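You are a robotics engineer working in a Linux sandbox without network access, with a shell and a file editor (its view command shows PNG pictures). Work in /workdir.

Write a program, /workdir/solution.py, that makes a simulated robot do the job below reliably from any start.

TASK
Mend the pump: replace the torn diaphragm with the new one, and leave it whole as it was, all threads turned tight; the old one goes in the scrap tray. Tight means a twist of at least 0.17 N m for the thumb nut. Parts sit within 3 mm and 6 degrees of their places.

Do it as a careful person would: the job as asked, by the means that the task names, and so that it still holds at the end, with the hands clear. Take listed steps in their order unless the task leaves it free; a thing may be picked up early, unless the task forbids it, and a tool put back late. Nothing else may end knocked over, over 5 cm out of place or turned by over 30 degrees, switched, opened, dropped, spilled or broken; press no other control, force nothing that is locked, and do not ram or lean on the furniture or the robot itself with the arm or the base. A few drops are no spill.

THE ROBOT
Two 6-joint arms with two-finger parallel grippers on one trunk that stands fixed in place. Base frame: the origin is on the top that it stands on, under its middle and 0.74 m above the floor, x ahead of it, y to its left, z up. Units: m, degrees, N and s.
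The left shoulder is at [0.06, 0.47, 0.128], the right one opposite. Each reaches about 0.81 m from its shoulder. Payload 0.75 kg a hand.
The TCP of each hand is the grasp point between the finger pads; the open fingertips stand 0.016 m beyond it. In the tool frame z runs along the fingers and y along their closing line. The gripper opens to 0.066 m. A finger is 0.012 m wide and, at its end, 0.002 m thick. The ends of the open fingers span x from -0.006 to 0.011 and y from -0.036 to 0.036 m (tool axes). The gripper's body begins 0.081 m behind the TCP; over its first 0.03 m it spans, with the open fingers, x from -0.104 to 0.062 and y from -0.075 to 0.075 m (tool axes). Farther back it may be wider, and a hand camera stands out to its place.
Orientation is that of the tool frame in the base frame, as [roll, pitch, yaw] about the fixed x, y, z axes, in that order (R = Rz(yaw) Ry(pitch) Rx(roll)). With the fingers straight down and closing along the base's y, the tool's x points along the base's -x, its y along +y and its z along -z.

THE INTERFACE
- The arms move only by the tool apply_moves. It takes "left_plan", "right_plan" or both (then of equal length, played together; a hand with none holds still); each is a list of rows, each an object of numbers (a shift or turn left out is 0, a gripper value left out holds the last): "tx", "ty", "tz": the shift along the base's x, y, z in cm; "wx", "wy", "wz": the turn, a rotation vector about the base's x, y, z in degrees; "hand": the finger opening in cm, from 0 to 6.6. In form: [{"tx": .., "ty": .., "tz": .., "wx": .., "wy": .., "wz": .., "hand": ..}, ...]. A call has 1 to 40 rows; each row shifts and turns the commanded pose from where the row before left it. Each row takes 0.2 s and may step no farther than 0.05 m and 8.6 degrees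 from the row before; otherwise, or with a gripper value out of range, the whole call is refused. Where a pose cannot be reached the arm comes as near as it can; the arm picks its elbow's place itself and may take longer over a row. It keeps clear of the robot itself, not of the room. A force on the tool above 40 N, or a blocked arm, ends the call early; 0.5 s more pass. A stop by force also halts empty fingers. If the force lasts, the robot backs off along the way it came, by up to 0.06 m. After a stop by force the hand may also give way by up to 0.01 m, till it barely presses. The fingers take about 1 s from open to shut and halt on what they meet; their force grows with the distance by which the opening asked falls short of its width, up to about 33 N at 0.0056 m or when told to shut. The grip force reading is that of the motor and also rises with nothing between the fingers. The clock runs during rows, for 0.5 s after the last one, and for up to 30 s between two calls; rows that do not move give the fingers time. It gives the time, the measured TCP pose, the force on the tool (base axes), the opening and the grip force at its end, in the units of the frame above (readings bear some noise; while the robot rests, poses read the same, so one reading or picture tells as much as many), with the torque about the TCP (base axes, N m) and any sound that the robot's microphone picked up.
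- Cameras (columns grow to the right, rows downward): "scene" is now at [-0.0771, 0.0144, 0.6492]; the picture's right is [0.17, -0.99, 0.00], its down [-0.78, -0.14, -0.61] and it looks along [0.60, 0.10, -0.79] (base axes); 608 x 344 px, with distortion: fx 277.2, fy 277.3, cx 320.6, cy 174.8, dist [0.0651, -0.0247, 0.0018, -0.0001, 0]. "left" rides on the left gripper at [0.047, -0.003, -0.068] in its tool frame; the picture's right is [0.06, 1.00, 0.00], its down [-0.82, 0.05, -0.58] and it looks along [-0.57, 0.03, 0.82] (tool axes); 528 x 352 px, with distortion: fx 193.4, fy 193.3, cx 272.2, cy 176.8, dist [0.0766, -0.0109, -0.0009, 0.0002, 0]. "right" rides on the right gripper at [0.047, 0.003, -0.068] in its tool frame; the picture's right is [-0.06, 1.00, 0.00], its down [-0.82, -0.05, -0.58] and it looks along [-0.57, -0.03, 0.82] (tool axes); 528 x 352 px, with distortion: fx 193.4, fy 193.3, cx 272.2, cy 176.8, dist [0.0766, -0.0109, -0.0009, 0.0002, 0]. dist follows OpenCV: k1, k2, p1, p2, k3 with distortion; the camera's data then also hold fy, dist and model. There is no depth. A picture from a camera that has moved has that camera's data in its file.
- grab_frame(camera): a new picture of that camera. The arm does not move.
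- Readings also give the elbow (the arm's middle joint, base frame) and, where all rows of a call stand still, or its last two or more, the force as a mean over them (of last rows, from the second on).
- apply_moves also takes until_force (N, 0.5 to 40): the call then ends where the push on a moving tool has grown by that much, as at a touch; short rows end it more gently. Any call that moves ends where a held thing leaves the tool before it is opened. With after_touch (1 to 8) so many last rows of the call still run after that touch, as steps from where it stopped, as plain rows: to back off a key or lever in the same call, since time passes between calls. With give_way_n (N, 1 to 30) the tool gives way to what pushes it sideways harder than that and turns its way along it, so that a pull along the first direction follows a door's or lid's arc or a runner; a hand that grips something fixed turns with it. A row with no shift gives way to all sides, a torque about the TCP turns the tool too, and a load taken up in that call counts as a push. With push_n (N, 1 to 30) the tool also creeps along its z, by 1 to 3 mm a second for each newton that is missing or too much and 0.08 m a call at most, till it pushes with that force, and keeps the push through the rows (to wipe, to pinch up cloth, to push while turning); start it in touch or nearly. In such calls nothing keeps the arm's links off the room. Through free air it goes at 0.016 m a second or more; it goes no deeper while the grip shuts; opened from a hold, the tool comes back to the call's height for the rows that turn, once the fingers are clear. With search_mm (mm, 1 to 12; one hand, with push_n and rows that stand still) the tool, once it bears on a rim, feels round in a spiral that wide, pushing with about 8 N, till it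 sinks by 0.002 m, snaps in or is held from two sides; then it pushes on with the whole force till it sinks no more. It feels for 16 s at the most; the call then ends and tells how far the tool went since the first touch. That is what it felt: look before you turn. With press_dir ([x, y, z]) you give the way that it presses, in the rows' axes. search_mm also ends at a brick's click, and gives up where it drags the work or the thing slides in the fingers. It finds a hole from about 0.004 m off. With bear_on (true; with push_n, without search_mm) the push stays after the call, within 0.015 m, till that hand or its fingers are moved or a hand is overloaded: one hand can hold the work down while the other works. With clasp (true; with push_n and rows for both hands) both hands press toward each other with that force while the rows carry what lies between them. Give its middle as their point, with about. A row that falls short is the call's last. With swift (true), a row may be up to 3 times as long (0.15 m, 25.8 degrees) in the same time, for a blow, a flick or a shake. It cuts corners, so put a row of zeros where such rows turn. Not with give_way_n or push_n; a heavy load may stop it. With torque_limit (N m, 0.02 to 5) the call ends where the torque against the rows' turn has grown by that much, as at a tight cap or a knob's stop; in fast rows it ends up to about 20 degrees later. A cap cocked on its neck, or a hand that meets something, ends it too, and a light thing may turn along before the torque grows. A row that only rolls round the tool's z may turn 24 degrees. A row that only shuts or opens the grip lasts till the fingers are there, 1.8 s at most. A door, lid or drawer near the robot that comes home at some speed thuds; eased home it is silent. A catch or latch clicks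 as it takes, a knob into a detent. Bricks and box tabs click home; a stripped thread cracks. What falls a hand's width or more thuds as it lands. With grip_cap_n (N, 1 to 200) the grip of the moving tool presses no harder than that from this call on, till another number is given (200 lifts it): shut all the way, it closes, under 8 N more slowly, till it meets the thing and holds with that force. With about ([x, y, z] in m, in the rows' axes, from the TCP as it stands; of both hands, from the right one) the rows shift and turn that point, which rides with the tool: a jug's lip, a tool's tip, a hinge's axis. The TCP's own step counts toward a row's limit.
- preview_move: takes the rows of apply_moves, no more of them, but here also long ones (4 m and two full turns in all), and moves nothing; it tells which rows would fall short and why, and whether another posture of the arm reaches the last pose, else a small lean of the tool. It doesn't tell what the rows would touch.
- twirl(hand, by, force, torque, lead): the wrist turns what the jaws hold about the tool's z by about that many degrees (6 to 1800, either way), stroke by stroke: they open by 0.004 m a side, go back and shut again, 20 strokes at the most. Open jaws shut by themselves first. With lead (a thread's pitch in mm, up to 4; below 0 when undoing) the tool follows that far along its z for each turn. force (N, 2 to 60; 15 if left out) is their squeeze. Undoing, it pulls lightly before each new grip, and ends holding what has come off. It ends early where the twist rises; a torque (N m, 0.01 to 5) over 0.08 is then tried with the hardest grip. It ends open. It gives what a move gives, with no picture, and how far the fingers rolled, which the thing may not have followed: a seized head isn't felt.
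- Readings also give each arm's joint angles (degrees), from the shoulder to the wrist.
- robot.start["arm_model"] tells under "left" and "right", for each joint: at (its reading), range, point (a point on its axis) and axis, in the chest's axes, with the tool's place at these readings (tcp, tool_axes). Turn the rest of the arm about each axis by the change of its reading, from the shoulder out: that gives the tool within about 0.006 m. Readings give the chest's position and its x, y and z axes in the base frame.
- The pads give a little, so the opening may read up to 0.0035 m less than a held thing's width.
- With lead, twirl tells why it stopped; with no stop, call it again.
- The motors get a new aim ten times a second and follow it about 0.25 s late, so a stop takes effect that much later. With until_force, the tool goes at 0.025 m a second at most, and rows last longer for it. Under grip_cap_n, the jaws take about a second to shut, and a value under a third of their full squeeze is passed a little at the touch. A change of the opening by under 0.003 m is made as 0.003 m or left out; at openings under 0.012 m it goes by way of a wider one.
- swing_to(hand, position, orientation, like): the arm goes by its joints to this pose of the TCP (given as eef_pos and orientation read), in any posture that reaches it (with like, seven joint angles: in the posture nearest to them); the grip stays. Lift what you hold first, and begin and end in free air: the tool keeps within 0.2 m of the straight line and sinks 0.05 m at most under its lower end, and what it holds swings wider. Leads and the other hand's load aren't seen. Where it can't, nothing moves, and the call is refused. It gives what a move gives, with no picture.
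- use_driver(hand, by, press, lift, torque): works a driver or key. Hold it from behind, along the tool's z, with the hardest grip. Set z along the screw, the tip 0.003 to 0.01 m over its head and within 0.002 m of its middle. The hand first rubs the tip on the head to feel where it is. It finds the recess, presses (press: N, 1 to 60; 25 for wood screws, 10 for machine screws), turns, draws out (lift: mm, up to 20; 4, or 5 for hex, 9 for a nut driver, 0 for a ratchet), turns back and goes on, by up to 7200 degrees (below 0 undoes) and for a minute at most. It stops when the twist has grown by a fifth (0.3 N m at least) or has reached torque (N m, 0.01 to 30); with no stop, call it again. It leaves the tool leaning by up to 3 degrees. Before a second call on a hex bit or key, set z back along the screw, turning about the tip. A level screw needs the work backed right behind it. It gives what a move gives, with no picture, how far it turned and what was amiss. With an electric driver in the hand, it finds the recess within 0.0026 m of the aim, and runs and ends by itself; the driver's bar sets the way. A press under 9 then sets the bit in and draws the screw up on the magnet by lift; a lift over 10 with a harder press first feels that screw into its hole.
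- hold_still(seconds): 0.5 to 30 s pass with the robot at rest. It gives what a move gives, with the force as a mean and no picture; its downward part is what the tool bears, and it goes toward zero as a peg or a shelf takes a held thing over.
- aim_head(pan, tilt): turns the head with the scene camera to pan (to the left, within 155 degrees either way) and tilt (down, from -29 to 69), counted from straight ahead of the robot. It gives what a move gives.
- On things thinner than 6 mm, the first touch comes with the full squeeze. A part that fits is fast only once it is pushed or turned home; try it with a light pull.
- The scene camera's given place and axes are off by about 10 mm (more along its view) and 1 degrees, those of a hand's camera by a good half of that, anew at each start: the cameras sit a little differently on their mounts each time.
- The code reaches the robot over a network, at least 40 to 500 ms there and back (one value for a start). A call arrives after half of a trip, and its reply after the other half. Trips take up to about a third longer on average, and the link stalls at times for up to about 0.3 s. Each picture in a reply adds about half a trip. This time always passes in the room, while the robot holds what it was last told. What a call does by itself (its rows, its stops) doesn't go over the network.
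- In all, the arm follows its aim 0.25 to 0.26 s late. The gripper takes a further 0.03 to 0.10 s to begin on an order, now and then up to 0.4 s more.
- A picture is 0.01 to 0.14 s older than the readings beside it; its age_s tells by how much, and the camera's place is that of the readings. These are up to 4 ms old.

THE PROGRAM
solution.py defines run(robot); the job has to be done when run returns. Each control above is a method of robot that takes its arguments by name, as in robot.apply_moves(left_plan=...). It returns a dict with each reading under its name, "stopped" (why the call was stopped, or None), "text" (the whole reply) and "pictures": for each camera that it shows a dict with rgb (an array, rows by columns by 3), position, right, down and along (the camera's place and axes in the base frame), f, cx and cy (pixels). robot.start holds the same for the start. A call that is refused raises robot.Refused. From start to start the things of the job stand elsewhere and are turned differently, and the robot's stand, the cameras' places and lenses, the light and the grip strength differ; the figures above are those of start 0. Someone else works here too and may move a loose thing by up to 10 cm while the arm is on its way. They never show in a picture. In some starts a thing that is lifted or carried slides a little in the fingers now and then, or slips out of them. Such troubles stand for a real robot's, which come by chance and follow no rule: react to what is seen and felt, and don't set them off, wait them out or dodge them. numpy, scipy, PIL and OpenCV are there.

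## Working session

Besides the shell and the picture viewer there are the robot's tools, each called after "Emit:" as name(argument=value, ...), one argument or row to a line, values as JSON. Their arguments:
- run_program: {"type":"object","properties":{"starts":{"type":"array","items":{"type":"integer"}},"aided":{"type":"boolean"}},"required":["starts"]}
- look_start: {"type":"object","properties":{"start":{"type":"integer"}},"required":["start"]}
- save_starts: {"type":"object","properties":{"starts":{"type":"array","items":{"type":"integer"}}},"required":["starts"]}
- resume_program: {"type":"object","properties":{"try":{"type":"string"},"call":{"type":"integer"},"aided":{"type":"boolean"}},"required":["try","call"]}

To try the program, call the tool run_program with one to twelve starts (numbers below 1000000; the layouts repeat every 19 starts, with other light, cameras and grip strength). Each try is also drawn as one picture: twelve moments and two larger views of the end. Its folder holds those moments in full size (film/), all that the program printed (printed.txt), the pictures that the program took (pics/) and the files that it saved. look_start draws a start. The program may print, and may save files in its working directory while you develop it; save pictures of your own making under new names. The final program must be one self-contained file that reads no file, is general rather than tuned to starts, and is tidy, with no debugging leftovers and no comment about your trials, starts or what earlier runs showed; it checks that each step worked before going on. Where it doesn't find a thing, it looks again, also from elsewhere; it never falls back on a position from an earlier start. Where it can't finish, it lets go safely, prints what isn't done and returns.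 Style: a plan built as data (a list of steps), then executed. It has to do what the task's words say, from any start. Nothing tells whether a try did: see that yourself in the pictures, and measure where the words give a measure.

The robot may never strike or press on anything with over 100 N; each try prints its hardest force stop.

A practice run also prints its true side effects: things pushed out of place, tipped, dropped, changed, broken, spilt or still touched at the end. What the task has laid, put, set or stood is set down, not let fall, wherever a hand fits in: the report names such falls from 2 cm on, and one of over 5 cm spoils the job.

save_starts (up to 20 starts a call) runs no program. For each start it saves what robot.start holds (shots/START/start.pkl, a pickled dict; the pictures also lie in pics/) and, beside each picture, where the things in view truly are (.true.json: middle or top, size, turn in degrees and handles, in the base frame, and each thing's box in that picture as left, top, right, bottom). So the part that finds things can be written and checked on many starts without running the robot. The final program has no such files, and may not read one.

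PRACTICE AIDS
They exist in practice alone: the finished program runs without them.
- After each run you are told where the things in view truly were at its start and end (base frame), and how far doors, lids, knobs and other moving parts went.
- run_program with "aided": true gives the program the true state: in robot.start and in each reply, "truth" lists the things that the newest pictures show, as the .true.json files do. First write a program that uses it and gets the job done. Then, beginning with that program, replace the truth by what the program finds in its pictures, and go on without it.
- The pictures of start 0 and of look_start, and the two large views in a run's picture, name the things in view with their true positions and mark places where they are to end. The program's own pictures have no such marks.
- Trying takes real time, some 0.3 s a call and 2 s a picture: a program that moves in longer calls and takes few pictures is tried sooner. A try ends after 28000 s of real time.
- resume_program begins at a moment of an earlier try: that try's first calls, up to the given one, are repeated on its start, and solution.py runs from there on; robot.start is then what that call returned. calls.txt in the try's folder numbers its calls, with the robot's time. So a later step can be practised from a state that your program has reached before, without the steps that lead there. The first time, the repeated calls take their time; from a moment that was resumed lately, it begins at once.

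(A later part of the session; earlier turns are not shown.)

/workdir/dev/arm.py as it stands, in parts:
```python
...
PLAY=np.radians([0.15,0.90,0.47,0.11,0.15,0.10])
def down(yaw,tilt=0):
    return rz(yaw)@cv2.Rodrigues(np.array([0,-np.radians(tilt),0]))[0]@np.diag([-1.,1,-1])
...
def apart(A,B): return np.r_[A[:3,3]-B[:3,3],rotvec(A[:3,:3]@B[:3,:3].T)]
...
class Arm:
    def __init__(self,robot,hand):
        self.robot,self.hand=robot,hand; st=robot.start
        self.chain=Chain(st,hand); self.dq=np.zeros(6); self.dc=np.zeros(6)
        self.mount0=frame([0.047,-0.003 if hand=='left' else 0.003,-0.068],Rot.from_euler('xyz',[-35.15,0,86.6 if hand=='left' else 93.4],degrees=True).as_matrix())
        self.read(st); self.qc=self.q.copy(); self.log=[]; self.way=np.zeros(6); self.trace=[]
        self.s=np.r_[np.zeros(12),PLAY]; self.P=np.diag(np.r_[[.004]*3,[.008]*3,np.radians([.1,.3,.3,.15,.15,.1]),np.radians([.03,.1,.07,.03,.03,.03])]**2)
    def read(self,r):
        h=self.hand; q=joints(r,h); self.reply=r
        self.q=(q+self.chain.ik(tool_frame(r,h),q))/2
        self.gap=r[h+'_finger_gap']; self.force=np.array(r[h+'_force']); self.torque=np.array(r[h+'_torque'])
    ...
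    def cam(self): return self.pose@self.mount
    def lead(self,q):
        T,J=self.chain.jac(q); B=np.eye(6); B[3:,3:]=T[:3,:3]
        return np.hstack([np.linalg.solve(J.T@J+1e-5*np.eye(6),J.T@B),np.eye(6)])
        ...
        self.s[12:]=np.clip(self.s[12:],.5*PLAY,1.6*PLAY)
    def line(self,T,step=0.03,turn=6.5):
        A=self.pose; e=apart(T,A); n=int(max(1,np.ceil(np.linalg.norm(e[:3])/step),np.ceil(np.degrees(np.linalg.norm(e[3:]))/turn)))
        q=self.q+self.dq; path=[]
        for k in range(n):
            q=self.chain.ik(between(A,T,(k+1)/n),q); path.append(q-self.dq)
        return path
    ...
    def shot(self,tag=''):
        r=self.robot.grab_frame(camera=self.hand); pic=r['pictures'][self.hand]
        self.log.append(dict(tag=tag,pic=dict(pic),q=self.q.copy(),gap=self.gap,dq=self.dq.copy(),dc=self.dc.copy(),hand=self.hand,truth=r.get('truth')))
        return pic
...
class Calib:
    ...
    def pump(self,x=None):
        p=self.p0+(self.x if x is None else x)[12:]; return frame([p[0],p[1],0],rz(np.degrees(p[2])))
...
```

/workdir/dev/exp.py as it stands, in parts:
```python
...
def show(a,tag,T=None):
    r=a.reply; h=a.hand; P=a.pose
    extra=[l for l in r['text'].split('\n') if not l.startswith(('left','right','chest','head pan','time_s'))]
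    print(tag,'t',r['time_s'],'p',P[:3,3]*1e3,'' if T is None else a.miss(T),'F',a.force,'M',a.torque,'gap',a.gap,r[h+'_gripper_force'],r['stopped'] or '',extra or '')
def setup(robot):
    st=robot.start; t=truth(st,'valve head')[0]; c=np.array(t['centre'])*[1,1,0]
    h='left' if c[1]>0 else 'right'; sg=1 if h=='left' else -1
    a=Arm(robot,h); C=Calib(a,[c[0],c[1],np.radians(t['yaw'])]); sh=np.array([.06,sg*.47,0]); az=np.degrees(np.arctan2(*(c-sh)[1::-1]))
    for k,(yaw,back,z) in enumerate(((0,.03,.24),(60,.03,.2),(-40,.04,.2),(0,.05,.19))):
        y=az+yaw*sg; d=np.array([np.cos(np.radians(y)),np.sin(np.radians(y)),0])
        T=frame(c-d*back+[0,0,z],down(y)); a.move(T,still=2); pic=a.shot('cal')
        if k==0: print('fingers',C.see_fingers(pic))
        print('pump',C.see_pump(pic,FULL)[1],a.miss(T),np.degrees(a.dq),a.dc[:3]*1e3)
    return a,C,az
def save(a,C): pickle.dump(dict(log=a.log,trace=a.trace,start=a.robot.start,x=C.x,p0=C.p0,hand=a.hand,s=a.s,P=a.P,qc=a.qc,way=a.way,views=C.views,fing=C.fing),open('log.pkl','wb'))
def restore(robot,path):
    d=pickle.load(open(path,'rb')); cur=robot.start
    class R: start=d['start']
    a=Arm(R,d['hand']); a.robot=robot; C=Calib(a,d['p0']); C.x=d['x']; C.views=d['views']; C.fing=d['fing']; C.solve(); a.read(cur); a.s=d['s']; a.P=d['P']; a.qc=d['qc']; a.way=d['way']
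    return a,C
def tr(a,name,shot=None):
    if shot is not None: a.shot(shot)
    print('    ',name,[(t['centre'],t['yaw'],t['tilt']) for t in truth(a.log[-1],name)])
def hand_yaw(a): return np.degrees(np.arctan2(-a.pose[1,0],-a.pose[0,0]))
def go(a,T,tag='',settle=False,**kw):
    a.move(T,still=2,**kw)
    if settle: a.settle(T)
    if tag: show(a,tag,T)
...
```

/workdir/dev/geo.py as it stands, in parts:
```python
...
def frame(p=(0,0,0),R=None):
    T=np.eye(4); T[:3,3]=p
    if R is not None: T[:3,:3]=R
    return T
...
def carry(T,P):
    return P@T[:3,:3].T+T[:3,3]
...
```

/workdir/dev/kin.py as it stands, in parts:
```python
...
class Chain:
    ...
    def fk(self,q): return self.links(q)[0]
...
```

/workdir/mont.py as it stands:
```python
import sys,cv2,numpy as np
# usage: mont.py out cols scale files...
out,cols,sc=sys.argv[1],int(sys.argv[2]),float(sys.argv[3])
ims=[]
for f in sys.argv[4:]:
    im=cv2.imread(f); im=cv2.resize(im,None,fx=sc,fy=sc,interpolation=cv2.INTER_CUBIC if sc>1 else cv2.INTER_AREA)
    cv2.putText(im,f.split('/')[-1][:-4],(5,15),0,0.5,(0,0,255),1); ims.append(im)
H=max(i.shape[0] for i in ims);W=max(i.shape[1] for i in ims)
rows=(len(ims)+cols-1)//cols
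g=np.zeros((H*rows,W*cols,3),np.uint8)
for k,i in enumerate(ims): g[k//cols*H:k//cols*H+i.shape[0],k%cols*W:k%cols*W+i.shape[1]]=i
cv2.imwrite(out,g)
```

View /tmp/m.png

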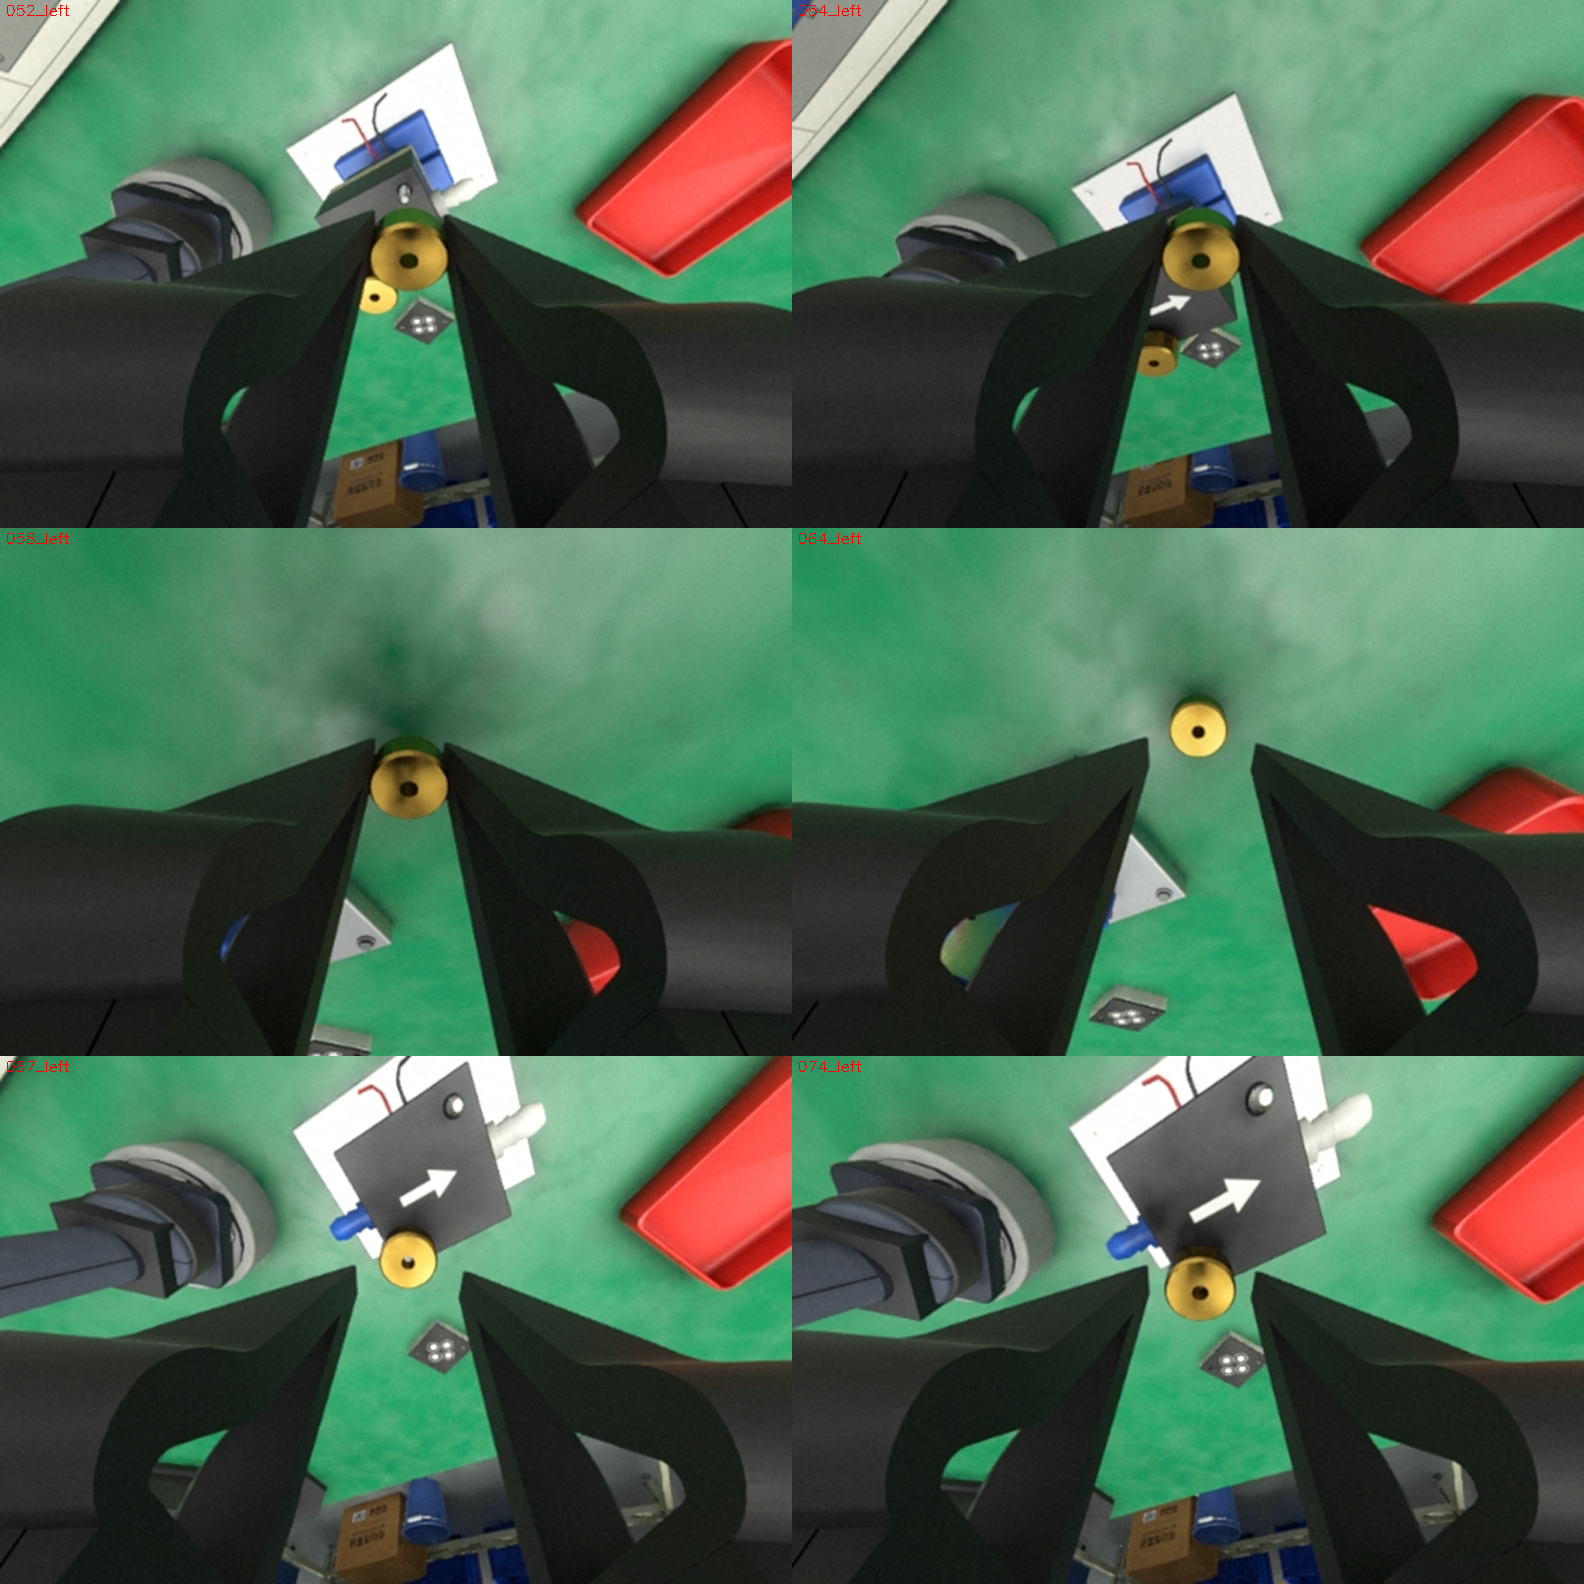

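```bash
cd /workdir/dev; python3 - <<'EOF'
s=open('arm.py').read()
i=s.index("    def lead(self,q):"); j=s.index("    def line(self,T")
new='''    def command(self,qc):
        T=self.chain.fk(qc); like=np.insert(np.degrees(qc),2,0)
        r=self.robot.swing_to(hand=self.hand,position=T[:3,3].tolist(),orientation=Rot.from_matrix(T[:3,:3]).as_euler('xyz',degrees=True).tolist(),like=like.tolist())
        self.read(r); self.qc=np.array(qc); self.way[:]=0
    def rebase(self): self.command(self.q+self.s[:6])
    def rows(self,commands):
        rows=[]; T=self.chain.fk(self.qc)
        for qc in commands:
            N=self.chain.fk(qc); e=apart(N,T); T=N; self.qc=qc
            rows.append(dict(zip(('tx','ty','tz','wx','wy','wz'),np.r_[e[:3]*100,np.degrees(e[3:])].tolist())))
        return rows
    def play(self,rows,**kw):
        r=self.robot.apply_moves(**{self.hand+'_plan':rows},**kw); self.read(r); return r
    def centre(self,grip=None,still=0,**kw):
        rows=self.rows([self.q+self.s[:6]])+[{'tx':0.0} for _ in range(still)]; self.way[:]=0
        if grip is not None:
            for r in rows: r['hand']=grip*100
        return self.play(rows,**kw)
    def send(self,path,grip=None,still=1,learn=True,slack=1.0,**kw):
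        way=np.zeros(6); before=self.q; ref=self.q.copy(); off=self.qc-self.q-self.s[:6]; cmds=[]
        for q in path:
            d=q-ref; moving=np.abs(d)>np.radians(0.025)
            way=np.where(moving,np.sign(d),way); ref=np.where(moving,q,ref)
            off=np.where(moving,way*self.s[6:]*slack,off); cmds.append(ref+off+self.s[:6])
        rows=self.rows(cmds)+[{'tx':0.0} for _ in range(still)]
        if grip is not None:
            for r in rows: r['hand']=grip*100
        r=self.play(rows,**kw)
        self.way=np.where(way!=0,way,self.way)
        if learn and not r['stopped'] and len(path): self.learn(before,way)
        self.trace.append(dict(q=self.q.copy(),qc=self.qc.copy(),before=before,goal=ref,way=way,s=self.s.copy(),F=self.force,M=self.torque,learn=learn,gap=self.gap))
        return r
    def learn(self,before,way):
        far=np.abs(self.q-before).max()
        self.P+=np.diag(np.r_[.0003+min(far,.5)*np.array([.008,.02,.015,.012,.012,.006]),(.005+.15*min(far,1))*PLAY]**2)
        o=self.qc-self.q
        for j in np.flatnonzero(way):
            h=np.r_[np.eye(6)[j],way[j]*np.eye(6)[j]]; r=o[j]-h@self.s
            if abs(self.q[j]-before[j])>np.radians(.08) or r*way[j]>0:
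                k=self.P@h/(h@self.P@h+np.radians(.05)**2); self.s+=k*r; self.P-=np.outer(k,h@self.P)
        self.s[6:]=np.clip(self.s[6:],.5*PLAY,1.6*PLAY)
'''
s=s[:i]+new+s[j:]
i=s.index("        self.s=np.r_[np.zeros(12)"); j=s.index("    def read(self,r)")
s=s[:i]+"        self.s=np.r_[np.radians([0,-1,-.25,0,0,0]),PLAY]; self.P=np.diag(np.r_[np.radians([.1,.3,.3,.15,.15,.1]),np.radians([.03,.1,.07,.03,.03,.03])]**2)\n"+s[j:]
open('arm.py','w').write(s)
s=open('exp.py').read()
s=s.replace("a=Arm(robot,h); C=","a=Arm(robot,h); a.rebase(); C=")
s=s.replace("a.read(cur); a.s=d['s']; a.P=d['P']; a.qc=d['qc']; a.way=d['way']","a.read(cur)\n    if len(d['s'])==12: a.s=d['s']; a.P=d['P']; a.qc=d['qc']; a.way=d['way']")
s+='''
def roll(a,to,base=None):
    base=a.qc if base is None else base; d=np.radians(to)-a.qc[5]; n=int(np.ceil(abs(d)/np.radians(23.5))); q0=a.qc[5]
    return a.rows([np.r_[base[:5],q0+d*(k+1)/n] for k in range(n)])
def still(n,hand=None): return [dict(tx=0.0) if hand is None else dict(hand=hand*100) for _ in range(n)]
def turned(a,p,yaw,**kw):
    go(a,frame(p,down(yaw)),**kw)
'''
open('exp.py','w').write(s)
EOF
cd ..; cat > solution.py <<'EOF'
import sys; sys.path.insert(0,'/workdir/dev')
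from exp import *
def run(robot):
    a,C=restore(robot,'/workdir/runs/010_start0/log.pkl')
    try:
        P=C.pump(); c=P[:3,3]; n=carry(P,np.array([.0185,.0185,0])); n2=carry(P,np.array([-.0185,-.0185,0]))
        y0=hand_yaw(a); print(y0)
        a.play(still(3,.034)); a.rebase(); show(a,'rebase')
        turned(a,n2+[0,0,.175],y0,tag='up',settle=True); a.centre(); a.play(roll(a,0)); show(a,'rolled'); y=hand_yaw(a)
        turned(a,n2+[0,0,.165],y,tag='at',settle=True); tr(a,'thumb nut','at')
        a.centre(grip=0,still=6,grip_cap_n=15); show(a,'grip')
        turned(a,n2+[0,0,.2],y,tag='lift',step=.005); tr(a,'thumb nut','lift')
        p=np.array([.28,.20,0])
        turned(a,p+[0,0,.2],y); turned(a,p+[0,0,.03],y,tag='low'); tr(a,'thumb nut','low')
        turned(a,p+[0,0,.0195],y,tag='down'); a.centre(grip=.036,still=4); show(a,'open'); tr(a,'thumb nut','open')
        turned(a,p+[0,0,.2],y,grip=.066)
        y=-45
        for yy,b,z in ((-45,.04,.19),(-90,.03,.18),(0,.03,.18),(-45,0,.19),(-135+90,0,.16)):
            d=rz(yy)[:,0]; turned(a,c-d*b+[0,0,z],yy,tag='view'); tr(a,'valve head','view')
        y=45
        turned(a,c+[0,0,.17],0);turned(a,c+[0,0,.17],y,tag='above',settle=True); a.shot('above')
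        turned(a,c+[0,0,.138],y,tag='at',settle=True); a.shot('at')
        a.centre(grip=0,still=6,grip_cap_n=15); show(a,'grip'); tr(a,'valve head','grip')
        for z in (.148,.158,.168,.178,.19):
            turned(a,c+[0,0,z],y,tag='lift',step=.004); tr(a,'valve head','lift')
    finally: save(a,C)
EOF
tail -1 runs/010_start0/calls.txt
```

```text
91 371.3 s grab_frame
```

Emit:
resume_program(
  try="010_start0",
  call=91,
  aided=true,
)

```text
start 0: the program ran to its end; ended at 441 s after 57 calls; force stops 0; side effects: mend head is still touched; picture: runs/012_start0/film.png
truly, at the start (base frame, m): new diaphragm middle [0.237, -0.078, 0.006], turned 163.0 degrees; valve head middle [0.152, 0.095, 0.124], turned 45.0 degrees; thumb nut middle [0.152, 0.069, 0.146], turned 45.0 degrees; thumb nut middle [0.152, 0.122, 0.146], turned 45.0 degrees; torn diaphragm middle [0.152, 0.095, 0.104], turned 45.0 degrees; mend scrap top [0.401, 0.158, 0.004], turned 76.0 degrees; scrap tray middle [0.401, 0.158, 0.015], turned 76.0 degrees
truly, at the end (base frame, m): new diaphragm middle [0.237, -0.078, 0.006], turned 163.0 degrees; valve head middle [0.152, 0.095, 0.177], turned 45.0 degrees; thumb nut middle [0.217, 0.221, 0.009], turned -147.0 degrees; torn diaphragm middle [0.152, 0.096, 0.104], turned 45.0 degrees; scrap tray middle [0.401, 0.158, 0.015], turned 76.0 degrees; repair leaflet middle [-0.219, 0.074, 0.133], turned 51.0 degrees
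F [-2.   1.4 10.9] M [ 0.09  0.1  -0.05] gap 0.0232 12.6  
open t 400.5 p [280.42 199.22  21.02]  F [-2.1  1.4 -0.4] M [-0.05 -0.05  0.  ] gap 0.0361 0.1  
     thumb nut [([0.277, 0.202, 0.009], 7.0, 0), ([0.217, 0.221, 0.009], -147.0, 0)]
view t 405.1 p [124.09 122.15 188.41] [ 0.23 -1.23 -1.59  0.16  0.17  0.24] F [-0.6  5.4 -1.2] M [0.09 0.03 0.01] gap 0.0661 0.1  
     valve head [([0.152, 0.096, 0.124], 46.0, 0)]
view t 407.6 p [151.63 126.25 177.93] [-0.51  1.15 -2.07  0.14 -0.1   0.12] F [ 0.5 -1.1  2.3] M [0.12 0.04 0.01] gap 0.0661 0.1  
     valve head [([0.152, 0.096, 0.124], 46.0, 0)]
view t 411.6 p [122.76  96.58 180.99] [ 0.62  1.48  0.99  0.05  0.12 -0.26] F [ 0.1  3.2 -0.5] M [ 0.09  0.   -0.01] gap 0.0661 0.1  
     valve head [([0.152, 0.096, 0.124], 46.0, 0)]
view t 414.2 p [151.98  94.6  189.44] [-0.15 -0.5  -0.56  0.04 -0.06  0.09] F [-0.5  4.7 -1.8] M [-0.12 -0.01  0.01] gap 0.0661 0.0  
     valve head [([0.152, 0.096, 0.124], 46.0, 0)]
view t 415.5 p [152.45  94.6  160.96] [ 0.32 -0.5   0.96 -0.29 -0.18  0.06] F [ 0.8 -0.8  2.7] M [0.15 0.05 0.  ] gap 0.0661 0.0  
     valve head [([0.152, 0.096, 0.124], 46.0, 0)]
above t 422.9 p [152.3   95.42 170.  ] [ 0.17  0.32 -0.   -0.18 -0.13  0.18] F [-0.2 -4.4  1.1] M [0.14 0.01 0.01] gap 0.0661 0.0  
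at t 429.3 p [152.26  95.28 137.47] [ 0.12  0.18 -0.53 -0.12  0.08  0.02] F [ 0.7 -2.4 -0.6] M [ 0.01 -0.03  0.01] gap 0.0661 0.1  
grip t 431.4 p [152.31  94.94 137.98]  F [-0.9  1.7  0.5] M [-0.09 -0.05  0.02] gap 0.0536 12.5  
     valve head [([0.152, 0.095, 0.124], 45.0, 0)]
lift t 433.2 p [152.34  94.51 148.47] [ 0.2  -0.59  0.47 -0.23 -0.14 -0.05] F [-0.7  0.6 -3.2] M [-0.11 -0.05 -0.02] gap 0.0536 12.3  
     valve head [([0.152, 0.095, 0.135], 45.0, 0)]
lift t 434.9 p [152.92  95.12 158.35] [ 0.79  0.02  0.35 -0.03  0.13  0.14] F [-0.9 -0.6 -3.4] M [-0.03 -0.02 -0.03] gap 0.0536 12.4  
     valve head [([0.153, 0.095, 0.145], 46.0, 0)]
lift t 436.7 p [152.34  94.29 169.26] [ 0.21 -0.8   1.26  0.13 -0.01  0.19] F [-0.7  0.4 -3.8] M [-0.08 -0.05  0.  ] gap 0.0536 12.5  
     valve head [([0.152, 0.095, 0.155], 46.0, 0)]
lift t 438.4 p [151.32  95.78 177.7 ] [-0.82  0.68 -0.3  -0.1  -0.04 -0.36] F [-1.3  0.1 -3.2] M [-0.16 -0.05  0.02] gap 0.0536 12.3  
     valve head [([0.151, 0.096, 0.164], 45.0, 0)]
lift t 440.4 p [152.01  94.45 191.15] [-0.12 -0.64  1.15 -0.11  0.08 -0.09] F [ 0.6  0.6 -3.3] M [-0.09 -0.04 -0.01] gap 0.0536 12.4  
     valve head [([0.152, 0.095, 0.177], 45.0, 0)]
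```

```bash
cd /workdir/runs; d=$(ls -d */ | tail -1); cat ${d}printed.txt | cut -c1-220; ls ${d}pics/*.png | tr '\n' ' '; tail -1 ${d}calls.txt
```

```text
64.61932506928082
rebase t 374.5 p [153.32  69.06 155.18]  F [ 0.3 -3.1  1.9] M [0.13 0.   0.  ] gap 0.0338 0.0  
up t 376.9 p [151.9   68.72 174.58] [-0.13 -0.21 -0.42 -0.08  0.24  0.09] F [-0.5  5.6 -1.7] M [0.02 0.   0.03] gap 0.0338 0.0  
rolled t 379.8 p [151.74  68.55 174.68]  F [ 0.4  0.4 -0.6] M [-0.07 -0.03  0.  ] gap 0.0338 0.0  
at t 388.2 p [152.02  68.46 165.69] [-0.01 -0.48  0.69 -0.43 -0.05 -0.18] F [ 0.8 -4.9  1.1] M [ 0.13 -0.02  0.01] gap 0.0338 0.2  
     thumb nut [([0.152, 0.069, 0.151], 7.0, 0), ([0.217, 0.221, 0.009], -147.0, 0)]
grip t 390.4 p [151.92  68.46 165.79]  F [-0.3 -0.9  0.3] M [ 0.01 -0.02 -0.02] gap 0.0232 12.6  
lift t 392.8 p [152.53  69.95 201.  ] [ 0.5   1.01  1.   -0.16 -0.09 -0.1 ] F [ 0.1  0.4 -3.8] M [-0.14 -0.01 -0.02] gap 0.0232 12.5  
     thumb nut [([0.153, 0.071, 0.186], 7.0, 0), ([0.217, 0.221, 0.009], -147.0, 0)]
low t 397.6 p [279.88 199.76  30.6 ] [-0.12 -0.24  0.6   0.07 -0.03 -0.28] F [ 0.4 -0.7  1.1] M [ 0.11  0.05 -0.01] gap 0.0232 12.8  
     thumb nut [([0.277, 0.203, 0.016], 7.0, 1), ([0.217, 0.221, 0.009], -147.0, 0)]
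down t 398.9 p [280.27 199.13  22.64] [ 0.27 -0.87  3.14 -0.42 -0.18  0.38] F [-2.   1.4 10.9] M [ 0.09  0.1  -0.05] gap 0.0232 12.6  
open t 400.5 p [280.42 199.22  21.02]  F [-2.1  1.4 -0.4] M [-0.05 -0.05  0.  ] gap 0.0361 0.1  
     thumb nut [([0.277, 0.202, 0.009], 7.0, 0), ([0.217, 0.221, 0.009], -147.0, 0)]
view t 405.1 p [124.09 122.15 188.41] [ 0.23 -1.23 -1.59  0.16  0.17  0.24] F [-0.6  5.4 -1.2] M [0.09 0.03 0.01] gap 0.0661 0.1  
     valve head [([0.152, 0.096, 0.124], 46.0, 0)]
view t 407.6 p [151.63 126.25 177.93] [-0.51  1.15 -2.07  0.14 -0.1   0.12] F [ 0.5 -1.1  2.3] M [0.12 0.04 0.01] gap 0.0661 0.1  
     valve head [([0.152, 0.096, 0.124], 46.0, 0)]
view t 411.6 p [122.76  96.58 180.99] [ 0.62  1.48  0.99  0.05  0.12 -0.26] F [ 0.1  3.2 -0.5] M [ 0.09  0.   -0.01] gap 0.0661 0.1  
     valve head [([0.152, 0.096, 0.124], 46.0, 0)]
view t 414.2 p [151.98  94.6  189.44] [-0.15 -0.5  -0.56  0.04 -0.06  0.09] F [-0.5  4.7 -1.8] M [-0.12 -0.01  0.01] gap 0.0661 0.0  
     valve head [([0.152, 0.096, 0.124], 46.0, 0)]
view t 415.5 p [152.45  94.6  160.96] [ 0.32 -0.5   0.96 -0.29 -0.18  0.06] F [ 0.8 -0.8  2.7] M [0.15 0.05 0.  ] gap 0.0661 0.0  
     valve head [([0.152, 0.096, 0.124], 46.0, 0)]
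above t 422.9 p [152.3   95.42 170.  ] [ 0.17  0.32 -0.   -0.18 -0.13  0.18] F [-0.2 -4.4  1.1] M [0.14 0.01 0.01] gap 0.0661 0.0  
at t 429.3 p [152.26  95.28 137.47] [ 0.12  0.18 -0.53 -0.12  0.08  0.02] F [ 0.7 -2.4 -0.6] M [ 0.01 -0.03  0.01] gap 0.0661 0.1  
grip t 431.4 p [152.31  94.94 137.98]  F [-0.9  1.7  0.5] M [-0.09 -0.05  0.02] gap 0.0536 12.5  
     valve head [([0.152, 0.095, 0.124], 45.0, 0)]
lift t 433.2 p [152.34  94.51 148.47] [ 0.2  -0.59  0.47 -0.23 -0.14 -0.05] F [-0.7  0.6 -3.2] M [-0.11 -0.05 -0.02] gap 0.0536 12.3  
     valve head [([0.152, 0.095, 0.135], 45.0, 0)]
lift t 434.9 p [152.92  95.12 158.35] [ 0.79  0.02  0.35 -0.03  0.13  0.14] F [-0.9 -0.6 -3.4] M [-0.03 -0.02 -0.03] gap 0.0536 12.4  
     valve head [([0.153, 0.095, 0.145], 46.0, 0)]
lift t 436.7 p [152.34  94.29 169.26] [ 0.21 -0.8   1.26  0.13 -0.01  0.19] F [-0.7  0.4 -3.8] M [-0.08 -0.05  0.  ] gap 0.0536 12.5  
     valve head [([0.152, 0.095, 0.155], 46.0, 0)]
lift t 438.4 p [151.32  95.78 177.7 ] [-0.82  0.68 -0.3  -0.1  -0.04 -0.36] F [-1.3  0.1 -3.2] M [-0.16 -0.05  0.02] gap 0.0536 12.3  
     valve head [([0.151, 0.096, 0.164], 45.0, 0)]
lift t 440.4 p [152.01  94.45 191.15] [-0.12 -0.64  1.15 -0.11  0.08 -0.09] F [ 0.6  0.6 -3.3] M [-0.09 -0.04 -0.01] gap 0.0536 12.4  
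     valve head [([0.152, 0.095, 0.177], 45.0, 0)]
012_start0/pics/109_left.png 012_start0/pics/124_left.png 012_start0/pics/127_left.png 012_start0/pics/130_left.png 012_start0/pics/133_left.png 012_start0/pics/137_left.png 012_start0/pics/139_left.png 012_start0/pics/141_left.png 012_start0/pics/143_left.png 012_start0/pics/145_left.png 012_start0/pics/150_left.png 012_start0/pics/157_left.png 012_start0/pics/159_left.png 012_start0/pics/161_left.png 012_start0/pics/163_left.png 012_start0/pics/165_left.png 012_start0/pics/167_left.png 012_start0/pics/169_left.png 148 440.5 s grab_frame
```

```bash
cd /workdir/runs; python3 ../mont.py /tmp/m.png 2 1.5 012_start0/pics/1{37,41,45,59,65,69}_left.png
```

```text
(no output)
```

View /tmp/m.png

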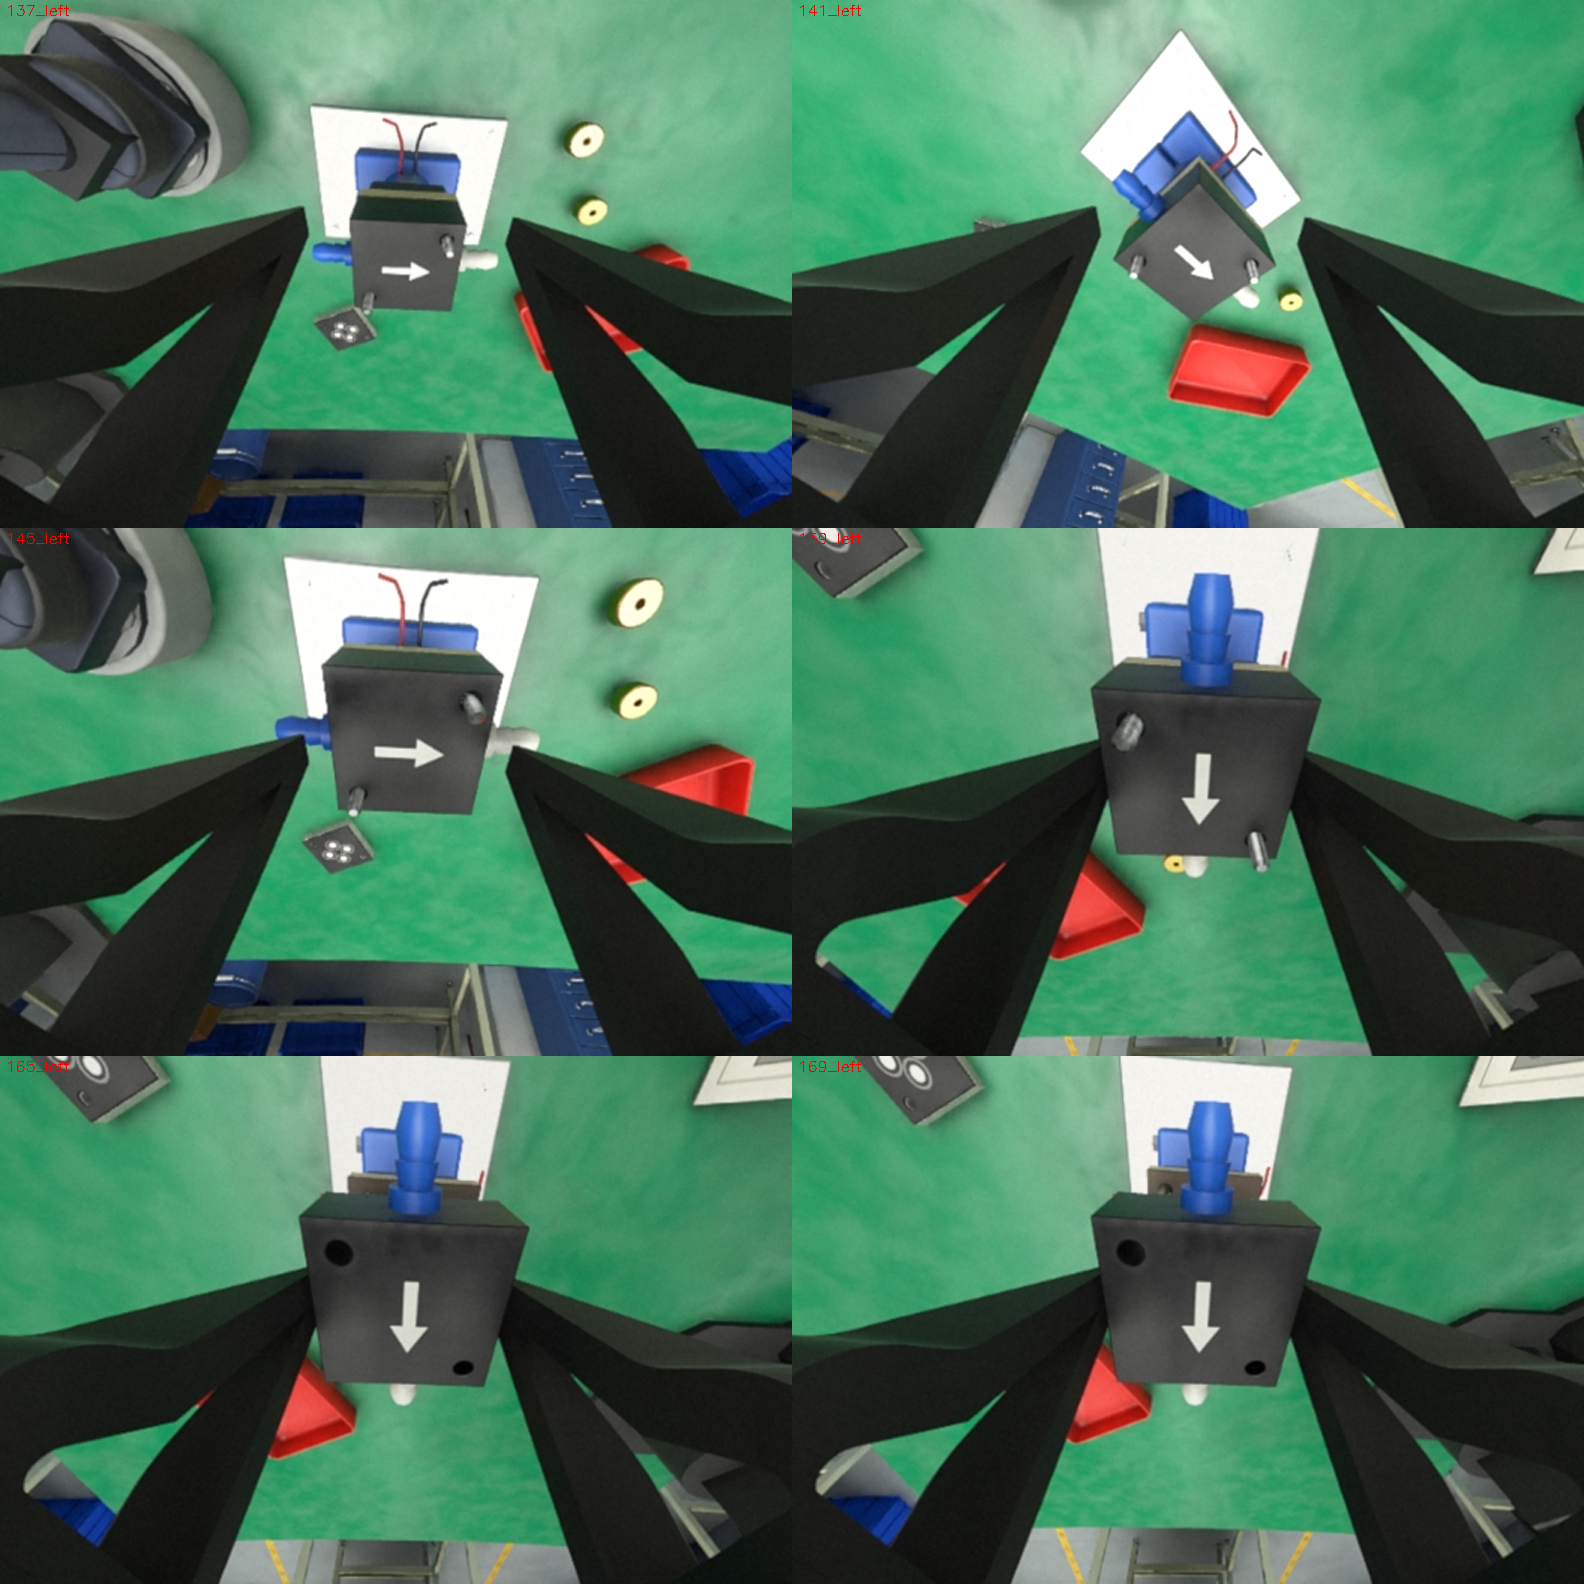

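```bash
cd /workdir; cat > solution.py <<'EOF'
import sys; sys.path.insert(0,'/workdir/dev')
from exp import *
def run(robot):
    a,C=restore(robot,'/workdir/runs/012_start0/log.pkl')
    try:
        P=C.pump(); c=P[:3,3]; y=45
        for dx,dy,dyaw in ((0,0,0),(1,0,0),(0,1.5,0),(-2,0,0),(0,-2.5,0),(3,0,0),(0,0,4),(0,4,0)):
            p=c+[dx*1e-3,dy*1e-3,0]; print('--',dx,dy,dyaw)
            turned(a,p+[0,0,.192],y+dyaw); turned(a,p+[0,0,.184],y+dyaw,settle=True,tag='above')
            for z in (.176,.170):
                turned(a,p+[0,0,z],y+dyaw,step=.002,tag='down',learn=False)
            tr(a,'valve head','in')
    finally: save(a,C)
EOF
```

```text
(no output)
```

Emit:
resume_program(
  try="012_start0",
  call=148,
  aided=true,
)

```text
start 0: the program ran to its end; ended at 514 s after 60 calls; force stops 0; side effects: mend head is still touched; picture: runs/013_start0/film.png
truly, at the start (base frame, m): new diaphragm middle [0.237, -0.078, 0.006], turned 163.0 degrees; valve head middle [0.152, 0.095, 0.124], turned 45.0 degrees; thumb nut middle [0.152, 0.069, 0.146], turned 45.0 degrees; thumb nut middle [0.152, 0.122, 0.146], turned 45.0 degrees; torn diaphragm middle [0.152, 0.095, 0.104], turned 45.0 degrees; mend scrap top [0.401, 0.158, 0.004], turned 76.0 degrees; scrap tray middle [0.401, 0.158, 0.015], turned 76.0 degrees
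truly, at the end (base frame, m): new diaphragm middle [0.237, -0.078, 0.006], turned 163.0 degrees; valve head middle [0.152, 0.098, 0.163], turned 45.0 degrees; torn diaphragm middle [0.152, 0.096, 0.104], turned 45.0 degrees; scrap tray middle [0.401, 0.158, 0.015], turned 76.0 degrees; repair leaflet middle [-0.219, 0.074, 0.133], turned 51.0 degrees
62.6 p [152.43  95.88 169.78] [ 0.29 -0.72 -0.22 -0.03 -0.04  0.09] F [-0.1 -1.   1. ] M [ 0.07  0.   -0.03] gap 0.0536 12.7  
     valve head [([0.152, 0.096, 0.156], 46.0, 0)]
-- -2 0 0
above t 466.4 p [150.02  95.08 183.46] [-0.11 -0.02 -0.54  0.18  0.07 -0.1 ] F [-0.2 -0.8  0. ] M [-0.02  0.03  0.  ] gap 0.0536 12.3  
down t 468.2 p [150.76  94.91 174.79] [ 0.63 -0.19 -1.21  0.24 -0.13 -0.07] F [ 2.2 -0.9  2.7] M [ 0.14 -0.01 -0.02] gap 0.0536 12.6  
down t 469.8 p [150.7   95.11 170.96] [ 0.56  0.01  0.96 -0.08 -0.2  -0.08] F [ 3.  -6.1  2. ] M [ 0.11  0.02 -0.05] gap 0.0536 12.8  
     valve head [([0.151, 0.095, 0.157], 45.0, 1)]
-- 0 -2.5 0
above t 473.5 p [151.92  92.33 183.9 ] [-0.21 -0.27 -0.1   0.04  0.22 -0.09] F [ 0.1 -0.8  1.4] M [0.15 0.02 0.03] gap 0.0536 12.8  
down t 475.4 p [152.03  91.62 177.07] [-0.11 -0.98  1.07 -0.26 -0.18 -0.12] F [ 0.6  1.1 10. ] M [ 0.14  0.02 -0.01] gap 0.0536 13.2  
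down t 477.2 p [152.36  91.47 176.58] [ 0.23 -1.13  6.58 -0.75 -0.27  0.08] F [ 0.2 -0.4 18.7] M [ 0.12  0.09 -0.06] gap 0.0536 12.5  
     valve head [([0.152, 0.091, 0.163], 46.0, 1)]
-- 3 0 0
above t 484.5 p [155.06  95.13 184.69] [-0.08  0.03  0.69  0.16 -0.02  0.09] F [-1.6  4.5 -2.9] M [-0.13 -0.01  0.02] gap 0.0536 12.7  
down t 486.5 p [155.34  94.73 177.29] [ 0.21 -0.37  1.29 -0.02 -0.09  0.03] F [0.1 1.6 6.8] M [-0.04  0.08  0.02] gap 0.0536 13.1  
down t 488.4 p [155.45  93.56 176.54] [ 0.31 -1.54  6.54 -0.56 -0.18 -0.01] F [ 0.8 -0.8 16.3] M [ 0.21  0.12 -0.01] gap 0.0536 12.6  
     valve head [([0.156, 0.094, 0.163], 45.0, 1)]
-- 0 0 4
above t 496.9 p [152.16  95.27 184.33] [ 0.03  0.17  0.33 -0.29  0.02  0.  ] F [ 0.  -0.6  1.2] M [-0.02 -0.01 -0.03] gap 0.0536 12.3  
down t 498.9 p [152.15  95.67 176.44] [ 0.02  0.58  0.44 -0.08  0.06 -0.  ] F [ 0.3 -0.8  7. ] M [-0.12  0.04  0.02] gap 0.0536 12.7  
down t 500.8 p [151.76  95.21 175.52] [-0.37  0.11  5.52 -0.4  -0.02 -0.3 ] F [-0.2  1.6 18.4] M [ 0.14  0.06 -0.18] gap 0.0536 12.8  
     valve head [([0.152, 0.095, 0.163], 49.0, 1)]
-- 0 4 0
above t 510.5 p [151.2   98.75 183.69] [-0.93 -0.35 -0.31  0.07 -0.23  0.08] F [-1.5  4.9 -2.6] M [-0.13  0.03  0.01] gap 0.0536 12.8  
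down t 512.3 p [151.37  98.89 176.1 ] [-0.77 -0.21  0.1   0.16 -0.18  0.03] F [0.1 0.5 6.9] M [-0.05  0.01  0.  ] gap 0.0536 12.9  
down t 514.1 p [151.77  98.09 175.46] [-0.36 -1.01  5.46 -0.58  0.16 -0.04] F [-0.6 -0.6 18.1] M [0.15 0.07 0.05] gap 0.0536 12.4  
     valve head [([0.152, 0.098, 0.163], 45.0, 1)]
```

```bash
cd /workdir/runs; d=$(ls -d */ | tail -1); echo $d; cat ${d}printed.txt | cut -c1-220
```

```text
013_start0/
-- 0 0 0
above t 443.0 p [152.44  94.79 183.77] [ 0.31 -0.31 -0.23 -0.14 -0.17 -0.01] F [ 0.  -1.2  1.8] M [0.13 0.02 0.02] gap 0.0536 12.5  
down t 444.8 p [151.82  95.28 176.03] [-0.31  0.18  0.03  0.08  0.25 -0.04] F [ 0.  -1.2  2. ] M [ 0.15 -0.01  0.02] gap 0.0536 12.2  
down t 446.6 p [152.06  95.02 170.89] [-0.07 -0.08  0.89  0.08  0.25 -0.05] F [-0.2 -0.2  0.8] M [ 0.13  0.01 -0.02] gap 0.0536 12.3  
     valve head [([0.152, 0.095, 0.157], 45.0, 0)]
-- 1 0 0
above t 452.8 p [152.84  95.2  183.27] [-0.3   0.1  -0.73 -0.02  0.01  0.05] F [ 1.  -3.7 -1.4] M [-0.05  0.02 -0.01] gap 0.0536 12.8  
down t 454.6 p [152.79  95.24 176.56] [-0.35  0.14  0.56  0.18  0.07  0.09] F [ 0.  -1.1  1.5] M [ 0.1   0.04 -0.01] gap 0.0536 12.8  
down t 456.4 p [153.07  95.69 170.74] [-0.06  0.59  0.74  0.15  0.03  0.09] F [-0.4 -1.2  1.2] M [ 0.12  0.02 -0.03] gap 0.0536 12.7  
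     valve head [([0.153, 0.096, 0.157], 46.0, 0)]
-- 0 1.5 0
above t 459.0 p [151.78  96.89 184.43] [-0.35  0.29  0.43 -0.02  0.01 -0.  ] F [ 0.3 -0.6  0.9] M [ 0.12  0.05 -0.01] gap 0.0536 12.7  
down t 461.0 p [152.41  96.1  175.38] [ 0.28 -0.49 -0.62  0.01 -0.03  0.09] F [ 0.9 -1.1  1.2] M [ 0.12 -0.01 -0.02] gap 0.0536 13.5  
down t 462.6 p [152.43  95.88 169.78] [ 0.29 -0.72 -0.22 -0.03 -0.04  0.09] F [-0.1 -1.   1. ] M [ 0.07  0.   -0.03] gap 0.0536 12.7  
     valve head [([0.152, 0.096, 0.156], 46.0, 0)]
-- -2 0 0
above t 466.4 p [150.02  95.08 183.46] [-0.11 -0.02 -0.54  0.18  0.07 -0.1 ] F [-0.2 -0.8  0. ] M [-0.02  0.03  0.  ] gap 0.0536 12.3  
down t 468.2 p [150.76  94.91 174.79] [ 0.63 -0.19 -1.21  0.24 -0.13 -0.07] F [ 2.2 -0.9  2.7] M [ 0.14 -0.01 -0.02] gap 0.0536 12.6  
down t 469.8 p [150.7   95.11 170.96] [ 0.56  0.01  0.96 -0.08 -0.2  -0.08] F [ 3.  -6.1  2. ] M [ 0.11  0.02 -0.05] gap 0.0536 12.8  
     valve head [([0.151, 0.095, 0.157], 45.0, 1)]
-- 0 -2.5 0
above t 473.5 p [151.92  92.33 183.9 ] [-0.21 -0.27 -0.1   0.04  0.22 -0.09] F [ 0.1 -0.8  1.4] M [0.15 0.02 0.03] gap 0.0536 12.8  
down t 475.4 p [152.03  91.62 177.07] [-0.11 -0.98  1.07 -0.26 -0.18 -0.12] F [ 0.6  1.1 10. ] M [ 0.14  0.02 -0.01] gap 0.0536 13.2  
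down t 477.2 p [152.36  91.47 176.58] [ 0.23 -1.13  6.58 -0.75 -0.27  0.08] F [ 0.2 -0.4 18.7] M [ 0.12  0.09 -0.06] gap 0.0536 12.5  
     valve head [([0.152, 0.091, 0.163], 46.0, 1)]
-- 3 0 0
above t 484.5 p [155.06  95.13 184.69] [-0.08  0.03  0.69  0.16 -0.02  0.09] F [-1.6  4.5 -2.9] M [-0.13 -0.01  0.02] gap 0.0536 12.7  
down t 486.5 p [155.34  94.73 177.29] [ 0.21 -0.37  1.29 -0.02 -0.09  0.03] F [0.1 1.6 6.8] M [-0.04  0.08  0.02] gap 0.0536 13.1  
down t 488.4 p [155.45  93.56 176.54] [ 0.31 -1.54  6.54 -0.56 -0.18 -0.01] F [ 0.8 -0.8 16.3] M [ 0.21  0.12 -0.01] gap 0.0536 12.6  
     valve head [([0.156, 0.094, 0.163], 45.0, 1)]
-- 0 0 4
above t 496.9 p [152.16  95.27 184.33] [ 0.03  0.17  0.33 -0.29  0.02  0.  ] F [ 0.  -0.6  1.2] M [-0.02 -0.01 -0.03] gap 0.0536 12.3  
down t 498.9 p [152.15  95.67 176.44] [ 0.02  0.58  0.44 -0.08  0.06 -0.  ] F [ 0.3 -0.8  7. ] M [-0.12  0.04  0.02] gap 0.0536 12.7  
down t 500.8 p [151.76  95.21 175.52] [-0.37  0.11  5.52 -0.4  -0.02 -0.3 ] F [-0.2  1.6 18.4] M [ 0.14  0.06 -0.18] gap 0.0536 12.8  
     valve head [([0.152, 0.095, 0.163], 49.0, 1)]
-- 0 4 0
above t 510.5 p [151.2   98.75 183.69] [-0.93 -0.35 -0.31  0.07 -0.23  0.08] F [-1.5  4.9 -2.6] M [-0.13  0.03  0.01] gap 0.0536 12.8  
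down t 512.3 p [151.37  98.89 176.1 ] [-0.77 -0.21  0.1   0.16 -0.18  0.03] F [0.1 0.5 6.9] M [-0.05  0.01  0.  ] gap 0.0536 12.9  
down t 514.1 p [151.77  98.09 175.46] [-0.36 -1.01  5.46 -0.58  0.16 -0.04] F [-0.6 -0.6 18.1] M [0.15 0.07 0.05] gap 0.0536 12.4  
     valve head [([0.152, 0.098, 0.163], 45.0, 1)]
```

```bash
cd /workdir; cat > solution.py <<'EOF'
import sys; sys.path.insert(0,'/workdir/dev')
from exp import *
def run(robot):
    a,C=restore(robot,'/workdir/runs/012_start0/log.pkl')
    try:
        P=C.pump(); c=P[:3,3]; y=45
        p=np.array([.17,.29,0])
        turned(a,p+[0,0,.2],y); turned(a,p+[0,0,.04],y,tag='low'); tr(a,'valve head','low')
        turned(a,p+[0,0,.027],y,tag='down',step=.004,learn=False); a.centre(grip=.066,still=4); show(a,'open'); tr(a,'valve head','open')
        turned(a,p+[0,0,.07],y); a.shot('parked'); turned(a,p+[0,0,.2],y); a.shot('parked')
        for yy,b,z in ((45,.04,.19),(0,.03,.18),(-45,0.03,.18),(45,0,.17)):
            d=rz(yy)[:,0]; turned(a,c-d*b+[0,0,z],yy,tag='view'); tr(a,'torn diaphragm','view')
        turned(a,c+[0,0,.13],y,tag='above',settle=True); a.shot('above')
        turned(a,c+[0,0,.115],y,tag='at',settle=True); a.shot('at')
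        a.centre(grip=0,still=6,grip_cap_n=12); show(a,'grip'); tr(a,'torn diaphragm','grip')
        for z in (.13,.15,.18):
            turned(a,c+[0,0,z],y,tag='lift',step=.004); tr(a,'torn diaphragm','lift')
        p=np.array([.401,.158,0]); y=-14
        turned(a,p+[0,0,.18],y); a.shot('tray'); turned(a,p+[0,0,.04],y,tag='low'); tr(a,'torn diaphragm','low')
        turned(a,p+[0,0,.020],y,tag='down',step=.004,learn=False); a.centre(grip=.066,still=4); show(a,'open'); tr(a,'torn diaphragm','open')
        turned(a,p+[0,0,.07],y); a.shot('tray'); turned(a,p+[0,0,.2],y); a.shot('tray')
        for yy,b,z in ((45,.04,.19),(0,.03,.18),(-45,0.03,.18),(-90,0.02,.17)):
            d=rz(yy)[:,0]; turned(a,c-d*b+[0,0,z],yy,tag='view'); a.shot('bare')
        y=-107; p=np.array([.237,-.078,0])
        turned(a,p+[0,0,.18],y,tag='new'); a.shot('new'); turned(a,p+[0,0,.1],y,tag='new'); a.shot('new'); turned(a,p+[0,0,.05],y,tag='new',settle=True); tr(a,'new diaphragm','new')
    finally: save(a,C)
EOF
```

```text
(no output)
```

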